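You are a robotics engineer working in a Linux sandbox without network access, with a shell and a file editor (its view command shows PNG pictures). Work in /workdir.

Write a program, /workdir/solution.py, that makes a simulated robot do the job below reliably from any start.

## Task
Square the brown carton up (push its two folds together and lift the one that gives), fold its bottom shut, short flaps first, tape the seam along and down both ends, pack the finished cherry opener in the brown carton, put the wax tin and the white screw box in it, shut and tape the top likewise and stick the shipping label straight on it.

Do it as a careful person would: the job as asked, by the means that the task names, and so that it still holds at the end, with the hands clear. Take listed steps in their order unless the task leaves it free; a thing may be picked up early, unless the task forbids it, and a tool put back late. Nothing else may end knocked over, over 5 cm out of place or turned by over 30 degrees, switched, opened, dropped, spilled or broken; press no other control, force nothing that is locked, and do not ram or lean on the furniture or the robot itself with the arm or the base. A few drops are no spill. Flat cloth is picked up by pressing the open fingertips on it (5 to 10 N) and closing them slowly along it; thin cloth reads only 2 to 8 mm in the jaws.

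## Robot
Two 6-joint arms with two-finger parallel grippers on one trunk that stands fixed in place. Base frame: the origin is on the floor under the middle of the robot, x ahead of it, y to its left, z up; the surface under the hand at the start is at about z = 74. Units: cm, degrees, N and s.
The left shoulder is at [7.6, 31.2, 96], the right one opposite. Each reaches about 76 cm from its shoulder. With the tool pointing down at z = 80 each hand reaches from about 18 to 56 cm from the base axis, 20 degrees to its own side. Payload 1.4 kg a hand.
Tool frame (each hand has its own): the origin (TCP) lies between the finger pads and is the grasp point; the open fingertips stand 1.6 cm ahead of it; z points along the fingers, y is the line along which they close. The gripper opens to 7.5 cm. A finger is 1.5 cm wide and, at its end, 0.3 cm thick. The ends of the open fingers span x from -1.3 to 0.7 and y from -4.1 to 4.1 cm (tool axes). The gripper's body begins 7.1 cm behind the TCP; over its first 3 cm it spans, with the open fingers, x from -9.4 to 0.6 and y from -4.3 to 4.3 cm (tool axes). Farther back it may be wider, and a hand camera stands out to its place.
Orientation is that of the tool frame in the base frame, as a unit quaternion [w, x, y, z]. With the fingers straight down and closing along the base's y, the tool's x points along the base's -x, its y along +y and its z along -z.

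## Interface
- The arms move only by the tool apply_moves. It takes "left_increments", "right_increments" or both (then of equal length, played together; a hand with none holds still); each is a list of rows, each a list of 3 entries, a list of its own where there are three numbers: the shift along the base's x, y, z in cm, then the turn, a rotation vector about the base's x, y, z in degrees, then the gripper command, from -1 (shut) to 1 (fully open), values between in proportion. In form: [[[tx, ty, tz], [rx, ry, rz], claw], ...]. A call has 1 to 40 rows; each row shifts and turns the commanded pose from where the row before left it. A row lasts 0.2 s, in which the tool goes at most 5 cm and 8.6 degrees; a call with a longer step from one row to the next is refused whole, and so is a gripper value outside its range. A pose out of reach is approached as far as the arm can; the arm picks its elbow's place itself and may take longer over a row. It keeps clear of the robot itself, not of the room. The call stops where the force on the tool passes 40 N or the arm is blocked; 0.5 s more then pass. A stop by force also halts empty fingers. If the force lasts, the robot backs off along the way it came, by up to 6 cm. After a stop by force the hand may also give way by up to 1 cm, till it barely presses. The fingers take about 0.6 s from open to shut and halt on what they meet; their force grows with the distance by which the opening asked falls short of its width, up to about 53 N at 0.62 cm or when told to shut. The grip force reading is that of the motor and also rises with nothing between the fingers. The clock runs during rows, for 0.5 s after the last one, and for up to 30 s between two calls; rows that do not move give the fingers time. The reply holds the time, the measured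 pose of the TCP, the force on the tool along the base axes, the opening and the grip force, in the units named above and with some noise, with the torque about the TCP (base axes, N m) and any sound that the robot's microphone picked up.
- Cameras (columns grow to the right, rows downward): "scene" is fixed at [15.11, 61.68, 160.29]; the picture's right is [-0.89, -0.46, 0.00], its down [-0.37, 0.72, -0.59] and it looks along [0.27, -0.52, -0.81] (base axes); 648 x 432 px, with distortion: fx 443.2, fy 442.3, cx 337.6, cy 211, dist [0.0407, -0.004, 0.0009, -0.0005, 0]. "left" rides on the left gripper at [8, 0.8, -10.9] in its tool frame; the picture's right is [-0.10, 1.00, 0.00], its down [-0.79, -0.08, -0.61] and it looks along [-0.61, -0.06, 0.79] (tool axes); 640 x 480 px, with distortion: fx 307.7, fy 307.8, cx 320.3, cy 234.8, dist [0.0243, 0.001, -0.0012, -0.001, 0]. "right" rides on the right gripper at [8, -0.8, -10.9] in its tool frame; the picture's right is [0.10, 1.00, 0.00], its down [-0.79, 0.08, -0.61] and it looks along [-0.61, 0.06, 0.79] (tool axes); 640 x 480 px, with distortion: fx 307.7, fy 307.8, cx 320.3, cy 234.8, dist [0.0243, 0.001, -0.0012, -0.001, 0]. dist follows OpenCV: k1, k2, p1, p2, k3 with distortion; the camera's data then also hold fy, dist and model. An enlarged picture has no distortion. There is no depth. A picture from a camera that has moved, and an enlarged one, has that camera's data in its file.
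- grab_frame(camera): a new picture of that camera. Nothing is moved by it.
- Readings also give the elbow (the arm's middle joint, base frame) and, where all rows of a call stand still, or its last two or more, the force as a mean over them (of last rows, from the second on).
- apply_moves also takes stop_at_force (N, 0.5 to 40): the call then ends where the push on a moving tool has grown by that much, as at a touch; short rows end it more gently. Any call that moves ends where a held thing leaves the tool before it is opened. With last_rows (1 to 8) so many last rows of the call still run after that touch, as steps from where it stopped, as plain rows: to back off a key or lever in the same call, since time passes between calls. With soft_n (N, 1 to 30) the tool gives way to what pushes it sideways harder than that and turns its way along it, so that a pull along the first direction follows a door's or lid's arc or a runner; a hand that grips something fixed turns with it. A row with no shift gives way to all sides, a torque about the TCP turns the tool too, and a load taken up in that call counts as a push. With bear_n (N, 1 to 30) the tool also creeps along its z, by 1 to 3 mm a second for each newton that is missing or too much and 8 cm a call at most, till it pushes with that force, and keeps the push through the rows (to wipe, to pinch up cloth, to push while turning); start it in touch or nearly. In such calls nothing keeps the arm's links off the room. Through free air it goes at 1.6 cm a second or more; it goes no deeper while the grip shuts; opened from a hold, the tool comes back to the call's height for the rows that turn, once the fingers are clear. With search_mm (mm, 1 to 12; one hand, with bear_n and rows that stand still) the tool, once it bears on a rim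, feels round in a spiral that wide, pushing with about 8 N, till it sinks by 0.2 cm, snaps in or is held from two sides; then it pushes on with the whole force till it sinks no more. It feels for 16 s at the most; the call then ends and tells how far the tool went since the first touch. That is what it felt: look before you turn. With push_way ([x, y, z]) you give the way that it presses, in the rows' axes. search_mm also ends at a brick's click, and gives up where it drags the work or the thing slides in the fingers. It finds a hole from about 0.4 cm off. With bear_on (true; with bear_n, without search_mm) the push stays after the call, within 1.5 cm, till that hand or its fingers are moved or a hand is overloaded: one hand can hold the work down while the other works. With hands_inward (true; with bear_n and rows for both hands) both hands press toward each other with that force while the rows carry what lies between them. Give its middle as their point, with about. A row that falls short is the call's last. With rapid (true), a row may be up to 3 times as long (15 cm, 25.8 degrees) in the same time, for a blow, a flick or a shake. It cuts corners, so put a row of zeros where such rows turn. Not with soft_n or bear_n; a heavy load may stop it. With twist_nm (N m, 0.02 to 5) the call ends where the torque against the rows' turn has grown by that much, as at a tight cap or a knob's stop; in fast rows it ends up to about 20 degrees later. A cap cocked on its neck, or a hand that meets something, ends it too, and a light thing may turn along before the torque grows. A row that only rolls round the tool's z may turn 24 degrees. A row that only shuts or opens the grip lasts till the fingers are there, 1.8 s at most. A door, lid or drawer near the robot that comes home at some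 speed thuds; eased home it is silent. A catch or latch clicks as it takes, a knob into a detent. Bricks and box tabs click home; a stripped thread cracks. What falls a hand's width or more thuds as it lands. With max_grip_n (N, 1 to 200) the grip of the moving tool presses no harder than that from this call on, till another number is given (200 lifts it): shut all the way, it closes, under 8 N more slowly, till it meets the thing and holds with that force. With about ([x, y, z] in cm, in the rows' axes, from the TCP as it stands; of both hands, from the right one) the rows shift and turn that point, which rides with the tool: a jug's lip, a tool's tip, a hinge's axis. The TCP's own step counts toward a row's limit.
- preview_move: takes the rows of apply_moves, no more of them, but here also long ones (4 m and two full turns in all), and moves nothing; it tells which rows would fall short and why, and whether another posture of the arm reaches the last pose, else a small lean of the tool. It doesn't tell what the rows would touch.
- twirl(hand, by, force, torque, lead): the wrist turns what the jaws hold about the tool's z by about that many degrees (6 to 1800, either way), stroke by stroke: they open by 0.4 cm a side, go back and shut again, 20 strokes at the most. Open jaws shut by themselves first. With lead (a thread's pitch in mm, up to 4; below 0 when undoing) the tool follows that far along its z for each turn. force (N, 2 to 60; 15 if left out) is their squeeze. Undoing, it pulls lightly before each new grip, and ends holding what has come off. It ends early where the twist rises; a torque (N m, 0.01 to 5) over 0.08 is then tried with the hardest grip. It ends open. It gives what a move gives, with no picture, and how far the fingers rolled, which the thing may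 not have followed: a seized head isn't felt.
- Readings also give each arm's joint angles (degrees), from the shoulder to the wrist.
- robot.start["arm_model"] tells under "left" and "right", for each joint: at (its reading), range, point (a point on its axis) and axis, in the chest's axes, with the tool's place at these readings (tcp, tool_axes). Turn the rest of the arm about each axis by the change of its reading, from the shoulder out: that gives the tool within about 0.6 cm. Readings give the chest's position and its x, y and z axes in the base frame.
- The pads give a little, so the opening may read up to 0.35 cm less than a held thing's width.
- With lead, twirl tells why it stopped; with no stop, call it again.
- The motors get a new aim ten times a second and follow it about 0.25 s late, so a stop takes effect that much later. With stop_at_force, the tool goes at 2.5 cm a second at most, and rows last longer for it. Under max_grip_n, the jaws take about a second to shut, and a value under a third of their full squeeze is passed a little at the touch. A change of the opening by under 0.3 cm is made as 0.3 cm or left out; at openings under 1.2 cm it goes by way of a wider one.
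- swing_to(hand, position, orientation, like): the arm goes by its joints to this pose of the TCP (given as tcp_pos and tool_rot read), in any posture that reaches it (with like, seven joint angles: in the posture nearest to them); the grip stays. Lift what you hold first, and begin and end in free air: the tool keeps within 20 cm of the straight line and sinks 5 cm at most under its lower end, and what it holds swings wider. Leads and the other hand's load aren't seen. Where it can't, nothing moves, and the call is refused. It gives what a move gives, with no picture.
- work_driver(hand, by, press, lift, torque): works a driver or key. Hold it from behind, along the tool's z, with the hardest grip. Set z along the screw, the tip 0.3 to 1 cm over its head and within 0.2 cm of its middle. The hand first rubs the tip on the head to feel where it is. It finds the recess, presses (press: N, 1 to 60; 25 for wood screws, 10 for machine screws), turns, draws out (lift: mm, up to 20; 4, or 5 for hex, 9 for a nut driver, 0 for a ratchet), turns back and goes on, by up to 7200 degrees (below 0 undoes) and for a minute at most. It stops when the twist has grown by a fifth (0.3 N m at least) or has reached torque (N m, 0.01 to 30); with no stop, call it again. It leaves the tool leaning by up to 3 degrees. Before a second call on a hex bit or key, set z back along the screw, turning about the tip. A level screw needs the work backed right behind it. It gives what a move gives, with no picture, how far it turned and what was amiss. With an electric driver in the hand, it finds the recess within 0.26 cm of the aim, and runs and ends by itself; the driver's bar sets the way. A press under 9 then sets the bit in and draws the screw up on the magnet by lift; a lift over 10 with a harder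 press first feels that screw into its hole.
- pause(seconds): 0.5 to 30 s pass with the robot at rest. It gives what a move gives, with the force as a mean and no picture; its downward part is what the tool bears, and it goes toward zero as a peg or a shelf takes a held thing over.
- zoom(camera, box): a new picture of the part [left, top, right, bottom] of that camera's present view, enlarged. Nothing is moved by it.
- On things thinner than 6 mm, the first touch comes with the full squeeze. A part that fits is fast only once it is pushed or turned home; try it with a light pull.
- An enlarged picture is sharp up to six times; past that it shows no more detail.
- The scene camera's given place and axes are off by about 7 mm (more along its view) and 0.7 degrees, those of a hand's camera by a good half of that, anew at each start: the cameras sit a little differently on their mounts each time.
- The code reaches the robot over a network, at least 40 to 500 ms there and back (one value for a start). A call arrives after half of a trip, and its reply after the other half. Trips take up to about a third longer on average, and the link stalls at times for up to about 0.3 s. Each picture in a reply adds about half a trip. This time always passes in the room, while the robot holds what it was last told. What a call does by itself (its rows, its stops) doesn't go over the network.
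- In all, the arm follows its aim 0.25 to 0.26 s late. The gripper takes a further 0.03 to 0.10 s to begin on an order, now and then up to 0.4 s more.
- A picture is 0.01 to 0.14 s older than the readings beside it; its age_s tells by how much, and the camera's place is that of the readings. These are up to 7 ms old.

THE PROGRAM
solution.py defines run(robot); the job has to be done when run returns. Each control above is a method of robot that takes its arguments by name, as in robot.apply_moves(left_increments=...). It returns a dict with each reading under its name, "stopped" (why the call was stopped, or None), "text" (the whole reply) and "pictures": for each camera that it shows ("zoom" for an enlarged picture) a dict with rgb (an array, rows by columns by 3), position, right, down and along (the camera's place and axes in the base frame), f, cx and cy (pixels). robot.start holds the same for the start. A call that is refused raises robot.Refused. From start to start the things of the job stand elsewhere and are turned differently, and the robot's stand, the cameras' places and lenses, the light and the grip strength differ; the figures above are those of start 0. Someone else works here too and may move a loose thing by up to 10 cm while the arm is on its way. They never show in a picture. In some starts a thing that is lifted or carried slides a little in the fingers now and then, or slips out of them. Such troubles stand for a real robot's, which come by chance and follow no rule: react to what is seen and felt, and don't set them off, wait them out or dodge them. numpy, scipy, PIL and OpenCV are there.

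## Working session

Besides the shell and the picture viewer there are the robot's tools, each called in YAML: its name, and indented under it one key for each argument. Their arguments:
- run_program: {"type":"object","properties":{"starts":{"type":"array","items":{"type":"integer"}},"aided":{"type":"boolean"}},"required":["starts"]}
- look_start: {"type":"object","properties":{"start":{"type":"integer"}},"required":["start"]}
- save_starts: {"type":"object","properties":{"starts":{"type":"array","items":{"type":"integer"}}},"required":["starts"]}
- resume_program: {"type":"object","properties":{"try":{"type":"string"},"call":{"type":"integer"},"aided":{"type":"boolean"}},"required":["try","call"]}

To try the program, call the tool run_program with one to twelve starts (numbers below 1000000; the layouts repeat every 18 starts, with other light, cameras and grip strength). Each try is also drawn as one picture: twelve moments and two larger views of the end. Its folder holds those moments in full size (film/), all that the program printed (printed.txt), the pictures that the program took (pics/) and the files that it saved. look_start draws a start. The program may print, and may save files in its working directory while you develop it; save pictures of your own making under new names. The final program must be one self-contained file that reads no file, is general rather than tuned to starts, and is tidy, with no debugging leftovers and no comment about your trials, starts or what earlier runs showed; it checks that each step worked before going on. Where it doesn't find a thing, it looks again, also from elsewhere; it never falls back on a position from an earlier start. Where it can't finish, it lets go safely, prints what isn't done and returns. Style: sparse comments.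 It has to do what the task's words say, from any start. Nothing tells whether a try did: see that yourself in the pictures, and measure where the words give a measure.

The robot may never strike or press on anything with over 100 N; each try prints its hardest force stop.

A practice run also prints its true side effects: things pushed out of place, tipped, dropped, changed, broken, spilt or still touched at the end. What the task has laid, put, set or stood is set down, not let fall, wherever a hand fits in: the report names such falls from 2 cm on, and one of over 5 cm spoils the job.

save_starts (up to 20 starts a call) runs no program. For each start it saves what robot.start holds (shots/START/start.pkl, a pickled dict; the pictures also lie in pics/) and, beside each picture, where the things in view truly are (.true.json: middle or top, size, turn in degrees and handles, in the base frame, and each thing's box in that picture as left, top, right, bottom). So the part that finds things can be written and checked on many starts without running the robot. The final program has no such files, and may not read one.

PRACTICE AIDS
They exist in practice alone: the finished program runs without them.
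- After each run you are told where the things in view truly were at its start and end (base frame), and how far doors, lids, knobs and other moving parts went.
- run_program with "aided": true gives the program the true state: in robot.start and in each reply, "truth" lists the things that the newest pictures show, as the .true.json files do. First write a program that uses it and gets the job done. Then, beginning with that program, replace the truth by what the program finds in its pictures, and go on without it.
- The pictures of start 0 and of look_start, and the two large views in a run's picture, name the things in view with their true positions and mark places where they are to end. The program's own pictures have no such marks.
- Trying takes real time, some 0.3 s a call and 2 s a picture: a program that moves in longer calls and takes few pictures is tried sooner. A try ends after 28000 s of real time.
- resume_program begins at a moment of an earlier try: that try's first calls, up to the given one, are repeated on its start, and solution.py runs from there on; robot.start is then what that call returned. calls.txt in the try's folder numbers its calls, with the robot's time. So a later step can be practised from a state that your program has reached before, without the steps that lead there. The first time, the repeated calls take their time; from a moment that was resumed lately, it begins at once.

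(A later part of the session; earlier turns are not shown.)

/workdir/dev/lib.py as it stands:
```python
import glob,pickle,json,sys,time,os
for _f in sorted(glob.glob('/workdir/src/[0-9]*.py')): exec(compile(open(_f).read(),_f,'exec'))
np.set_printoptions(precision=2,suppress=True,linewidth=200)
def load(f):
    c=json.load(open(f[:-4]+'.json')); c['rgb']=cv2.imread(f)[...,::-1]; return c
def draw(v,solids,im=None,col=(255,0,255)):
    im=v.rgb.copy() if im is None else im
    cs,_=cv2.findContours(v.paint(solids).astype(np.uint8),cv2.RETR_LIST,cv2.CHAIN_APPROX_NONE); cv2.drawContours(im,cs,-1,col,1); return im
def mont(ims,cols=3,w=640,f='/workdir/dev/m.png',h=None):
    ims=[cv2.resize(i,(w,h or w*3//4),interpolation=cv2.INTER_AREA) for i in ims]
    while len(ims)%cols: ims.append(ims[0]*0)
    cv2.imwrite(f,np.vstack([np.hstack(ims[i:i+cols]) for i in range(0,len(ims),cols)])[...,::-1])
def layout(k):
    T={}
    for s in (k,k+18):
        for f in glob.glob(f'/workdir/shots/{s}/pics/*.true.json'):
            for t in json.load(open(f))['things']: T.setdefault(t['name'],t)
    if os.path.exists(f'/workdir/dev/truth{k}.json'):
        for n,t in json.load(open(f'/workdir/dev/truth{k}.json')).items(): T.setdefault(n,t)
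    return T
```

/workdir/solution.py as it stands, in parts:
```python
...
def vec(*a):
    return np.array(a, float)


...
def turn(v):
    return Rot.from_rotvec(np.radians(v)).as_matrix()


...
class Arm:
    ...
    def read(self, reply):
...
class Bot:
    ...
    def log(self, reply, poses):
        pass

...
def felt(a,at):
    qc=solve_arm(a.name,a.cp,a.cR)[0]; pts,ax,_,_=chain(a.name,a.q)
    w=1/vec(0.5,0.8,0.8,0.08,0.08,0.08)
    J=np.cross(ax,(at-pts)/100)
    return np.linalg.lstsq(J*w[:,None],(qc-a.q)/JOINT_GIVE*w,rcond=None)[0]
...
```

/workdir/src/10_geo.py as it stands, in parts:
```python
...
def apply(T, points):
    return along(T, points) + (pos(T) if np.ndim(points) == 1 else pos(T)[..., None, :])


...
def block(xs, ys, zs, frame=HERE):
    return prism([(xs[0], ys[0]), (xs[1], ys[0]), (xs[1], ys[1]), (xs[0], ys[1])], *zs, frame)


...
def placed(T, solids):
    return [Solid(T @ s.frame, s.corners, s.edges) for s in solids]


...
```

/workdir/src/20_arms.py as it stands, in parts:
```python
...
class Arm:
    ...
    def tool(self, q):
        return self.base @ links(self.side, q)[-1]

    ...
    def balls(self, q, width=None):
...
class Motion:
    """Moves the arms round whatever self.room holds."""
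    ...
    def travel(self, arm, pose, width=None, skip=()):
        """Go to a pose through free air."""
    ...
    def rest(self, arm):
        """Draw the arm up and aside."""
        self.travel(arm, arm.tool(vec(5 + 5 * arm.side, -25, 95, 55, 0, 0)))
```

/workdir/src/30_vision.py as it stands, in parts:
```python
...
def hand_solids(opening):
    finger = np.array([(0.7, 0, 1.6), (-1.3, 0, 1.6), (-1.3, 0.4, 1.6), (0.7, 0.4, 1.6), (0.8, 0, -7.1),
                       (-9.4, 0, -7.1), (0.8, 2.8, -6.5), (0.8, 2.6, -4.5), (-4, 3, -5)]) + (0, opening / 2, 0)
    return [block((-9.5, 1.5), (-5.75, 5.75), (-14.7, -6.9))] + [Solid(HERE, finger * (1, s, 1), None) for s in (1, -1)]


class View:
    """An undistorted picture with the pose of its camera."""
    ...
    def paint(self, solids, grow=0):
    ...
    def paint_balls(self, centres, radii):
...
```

```bash
cd /workdir/src
cat > 50_eyes.py <<'E'
# ---------------------------------------------------------------- looking

# Varied postures of the right arm that face the table; the left arm takes their mirror images.
SURVEY = np.array([(7, 2, 116, 60, 11, -50), (66, -11, 153, -4, -43, -75), (50, 32, 79, 60, -9, 6),
                   (64, 25, 88, 78, -21, 99), (-4, -20, 152, 37, 56, 46), (0, -38, 116, 79, 31, 26),
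                   (30, -20, 95, 45, 0, 0), (0, 15, 70, 65, -20, 0)])
UNSEEN = [block((0, 100), (-60, 60), (0, 84)), block((48, 100), (-36, 31), (0, 101)), block((27, 100), (35, 90), (0, 95)),
          block((52, 100), (38, 90), (0, 108)), block((-90, 100), (-90, -42.5), (0, 200))]


class Eyes(Motion):
    """Finds things with the hand cameras."""

    def __init__(self, robot):
        super().__init__(robot)
        for arm in self.arms:
            arm.camera = inv(arm.pose) @ View(robot.start["pictures"][arm.name]).pose
            arm.cast = np.zeros(2)

    def snap(self, arm):
        view = View(self.robot.grab_frame(camera=arm.name)["pictures"][arm.name], arm.cast)
        other = self.other(arm)
        view.arm, view.raw, view.opening, view.other = arm, arm.raw, arm.opening, (other.raw, other.opening)
        self.orient(view)
        return view

    def orient(self, view):
        """Place a view's camera and hide what the robot covers in it."""
        arm, other = view.arm, self.other(view.arm)
        hand = arm.tool(view.raw + arm.offset)
        view.pose = hand @ arm.camera
        raw, opening = view.other
        bare = sum(map(len, LINK_BALLS.values())) + 2 * len(FINGER_BALLS)
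        centres, radii = other.balls(raw + other.offset, opening)
        view.hidden = view.rim | view.paint(placed(hand, hand_solids(view.opening)), 4) | view.paint_balls(centres[:bare], radii[:bare])

    def survey(self):
        self.room = {"unseen": UNSEEN}
        for arm in self.arms:
            self.rest(arm)
        self.views = views = []
        for arm in self.arms:
            for q in SURVEY * vec(-arm.side, 1, 1, 1, -arm.side, -arm.side):
                self.travel(arm, arm.tool(q))
                views.append(self.snap(arm))
            self.rest(arm)
            views.append(self.snap(arm))


E
cat > 90_job.py <<'E'
class Job(Eyes):
    def steps(self):
        return [("look round", self.survey)]

    def work(self, first=0):
        steps = self.steps()
        for k in range(first, len(steps)):
            try:
                self.attempt(k, steps[k][1])
            except Trouble as trouble:
                print(f"Stopped: {trouble}. Not done: " + "; ".join(name for name, _ in steps[k:]) + ".")
                return

    def attempt(self, k, step):
        step()


def run(robot):
    Job(robot).work()
E
cd ../dev
cat > hooks.py <<'E'


# ======================= development hooks =======================
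import pickle, io, time, base64, zlib, traceback, sys, os
cv2.setNumThreads(1)
np.set_printoptions(precision=1,suppress=True,linewidth=250)
class DEV: calls=0; resume=None; truth={}; job=None; log=None; t=0; stop=None; verbose=False; offline=False; start=None; t0=time.process_time()
def say(*a): print(' '.join(' '.join(str(round(float(x),2)) if isinstance(x,(float,np.floating)) else str(x) for x in a).split()).replace('[ ','['),flush=True)
def freeze(job):
    G=globals()
    class P(pickle.Pickler):
        def persistent_id(s,o):
            if o is job.robot: return 'robot'
            n=getattr(o,'__name__',None) if callable(o) else None
            if n and G.get(n) is o: return n
    f=io.BytesIO(); P(f).dump(job); return f.getvalue()
def thaw(data,robot):
    class U(pickle.Unpickler):
        def persistent_load(s,n): return robot if n=='robot' else globals()[n]
    return U(io.BytesIO(data)).load()
class Proxy:
    def __init__(s,robot): s.r=robot; s.start=robot.start; s.Refused=robot.Refused; s.note('start',{},robot.start)
    def note(s,name,kw,rep):
        DEV.t=rep.get('t',DEV.t)
        if rep.get('truth') and rep.get('pictures'): DEV.truth.update({t['name']:dict(t,call=DEV.calls) for t in rep['truth']})
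        if DEV.offline: return
        if DEV.log is None: DEV.log=open('rec.pkl','wb')
        r=dict(rep); r['pictures']={n:{k:v for k,v in p.items() if k!='rgb' or name=='start'} for n,p in (rep.get('pictures') or {}).items()}
        pickle.dump((DEV.calls,name,r),DEV.log); DEV.log.flush()
    def __getattr__(s,name):
        f=getattr(s.r,name)
        def g(**kw):
            rep=f(**kw); DEV.calls+=1; s.note(name,kw,rep); return rep
        return g
_take=Motion.take
def take(self,reply):
    if 'sent' in reply:
        for a,s in zip(self.arms,reply['sent']): a.sent=s
    if not DEV.offline: pickle.dump((DEV.calls,'sent',[a.sent for a in self.arms]),DEV.log)
    h=reply.get('heard')
    if reply['stopped'] or (h and str(h)!='rip') or 'out of reach' in reply['text']:
        say(f'#{DEV.calls}',(reply['stopped'] or '')[:70],h or '','REACH' if 'out of reach' in reply['text'] else '','<'.join(f'{f.name}' for f in traceback.extract_stack()[-3:-7:-1]))
    _take(self,reply)
    if DEV.verbose: say(f'#{DEV.calls}',*[x for a in self.arms for x in (a.name[0],apply(a.pose,a.point),'e',apply(a.pose,a.point)-apply(a.goal,a.point),'F',a.felt().round(0),a.opening)],h or '')
Motion.take=take
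_attempt=Job.attempt
def checkpoint(self,k):
    if not DEV.offline: pickle.dump((k,DEV.calls,freeze(self)),open(f'step{k:02d}.pkl','wb'))
def attempt(self,k,step):
    checkpoint(self,k)
    if DEV.stop is not None and k>=DEV.stop: say('halt at',k,f'#{DEV.calls} t{DEV.t:.0f} cpu{time.process_time()-DEV.t0:.0f}'); raise SystemExit
    say(f'== {k} {self.steps()[k][0]} #{DEV.calls} t{DEV.t:.0f} cpu{time.process_time()-DEV.t0:.0f}')
    _attempt(self,k,step)
    if k==len(self.steps())-1: checkpoint(self,k+1); say(f'== end #{DEV.calls} t{DEV.t:.0f} cpu{time.process_time()-DEV.t0:.0f}')
Job.attempt=attempt
def run(robot):
    try:
        if DEV.resume:
            k,DEV.calls,data=DEV.resume; DEV.job=job=thaw(data,Proxy(robot))
        else: k=0; DEV.job=job=Job(Proxy(robot))
        if DEV.start: k=DEV.start(job,k)
        if k is not None: job.work(k)
    except SystemExit: pass
    except Exception: print(traceback.format_exc()[-1500:])
    if not DEV.offline: print(' '*2500)
E
cat > build.py <<'E'
"""build.py [final] [extra.py ...] [from=RUN:START:STEP] [stop=K] [v]"""
import sys,glob,pickle,base64,zlib,os
src=''.join(open(f).read() for f in sorted(glob.glob('/workdir/src/[0-9]*.py')))
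A=sys.argv[1:]
if 'final' not in A:
    src="import os; os.environ['OPENBLAS_NUM_THREADS']='1'; "+src+open('/workdir/dev/hooks.py').read()
    if os.path.exists('/workdir/dev/probes.py'): src+=open('/workdir/dev/probes.py').read()
    for a in A:
        if a.endswith('.py'): src+=open('/workdir/dev/'+a).read()
        if a=='v': src+='DEV.verbose=True\n'
        if a.startswith('stop='): src+=f'DEV.stop={a[5:]}\n'
        if a.startswith('from='):
            r,s,k=a[5:].split(':'); d=f'{int(r):03d}_start{s}'; st=pickle.load(open(f'/workdir/runs/{d}/step{int(k):02d}.pkl','rb'))
            src+=f'DEV.resume=pickle.loads(zlib.decompress(base64.b64decode({base64.b64encode(zlib.compress(pickle.dumps(st)))!r})))\n'; print('resume',d,'call',st[1])
compile(src,'s','exec'); open('/workdir/solution.py','w').write(src); print(len(src.splitlines()),'lines')
E
cat >> lib.py <<'E'
def hooks():
    for f in ('hooks.py','probes.py'):
        if os.path.exists('/workdir/dev/'+f): exec(compile(open('/workdir/dev/'+f).read(),f,'exec'),globals())
def records(d):
    R=[]; f=open(d+'/rec.pkl','rb')
    while True:
        try: c,n,r=pickle.load(f)
        except Exception: break
        if n=='sent': R[-1][2]['sent']=r
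        else: R.append((c,n,r))
    files=sorted(glob.glob(d+'/pics/*.png'),key=lambda f:int(os.path.basename(f).split('_')[0])); P=[p for c,n,r in R[1:] for p in r['pictures'].values()]
    for p,f in zip(P,files[len(files)-len(P):]): p['file']=f
    return R
class Replay:
    Refused=KeyError
    def __init__(s,d,call=0): R=records(d); s.start=R[0][2]; s.R=[r for r in R[1:] if r[0]>call]; s.last=s.start
    def apply_moves(s,**k):
        if not s.R: raise SystemExit
        if s.R[0][1] in('apply_moves','pause'): s.last=s.R.pop(0)[2]; return s.last
        return dict(s.last,stopped=None)
    pause=apply_moves
    def grab_frame(s,camera,**k):
        while s.R and s.R[0][1] in('apply_moves','pause'): DEV.job.take(dict(s.apply_moves(),stopped=None))
        if not s.R: raise SystemExit
        c,n,r=s.R.pop(0); DEV.calls=c-1
        return dict(r,pictures={n:dict(p,rgb=cv2.imread(p['file'])[...,::-1]) for n,p in r['pictures'].items()})
def rundir(r,s): return f'/workdir/runs/{int(r):03d}_start{s}'
def restore(r,s,k):
    k,c,data=pickle.load(open(rundir(r,s)+f'/step{int(k):02d}.pkl','rb')); DEV.offline=True; DEV.calls=c; DEV.truth={}
    for cc,n,rep in records(rundir(r,s)):
        if cc<=c and rep.get('pictures'): DEV.truth.update({t['name']:dict(t,call=cc) for t in rep.get('truth') or []})
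    DEV.job=thaw(data,Proxy(Replay(rundir(r,s),c))); return DEV.job
hooks()
E
cat > t.py <<'E'
from lib import *
class Ideal:
    Refused=KeyError
    def __init__(s,S): s.start=S; s.T={n:Arm(n,S).pose for n in('left','right')}; s.t=0; s.o={n:7.5 for n in s.T}
    def apply_moves(s,**k):
        for n in s.T:
            for d,r,c in k.get(n+'_increments',[]):
                assert norm(d)<=5 and norm(r)<=8.6
                p=pos(s.T[n])+d; s.T[n]=turn(r)@s.T[n]; s.T[n][:3,3]=p; s.t+=.2
        s.t+=.8; r=dict(s.start,t=s.t)
        for n,T in s.T.items(): r[n+'_tcp_pos']=pos(T); r[n+'_tool_rot']=np.roll(Rotation.from_matrix(T[:3,:3]).as_quat(),1)
        return r
    def grab_frame(s,camera): return s.start
DEV.offline=True
for s in range(0,18): run(Ideal(pickle.load(open(f'/workdir/shots/{s}/start.pkl','rb'))))
E
./py t.py | grep -v "== 0"; python3 build.py
```

```text
== end #38 t0 cpu0
== end #76 t0 cpu0
== end #114 t0 cpu1
== end #152 t0 cpu1
== end #190 t0 cpu1
== end #228 t0 cpu1
== end #266 t0 cpu2
== end #304 t0 cpu2
== end #342 t0 cpu2
== end #380 t0 cpu2
== end #418 t0 cpu3
== end #456 t0 cpu3
== end #494 t0 cpu3
== end #532 t0 cpu3
== end #570 t0 cpu4
== end #608 t0 cpu4
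== end #646 t0 cpu4
== end #684 t0 cpu4
782 lines
```

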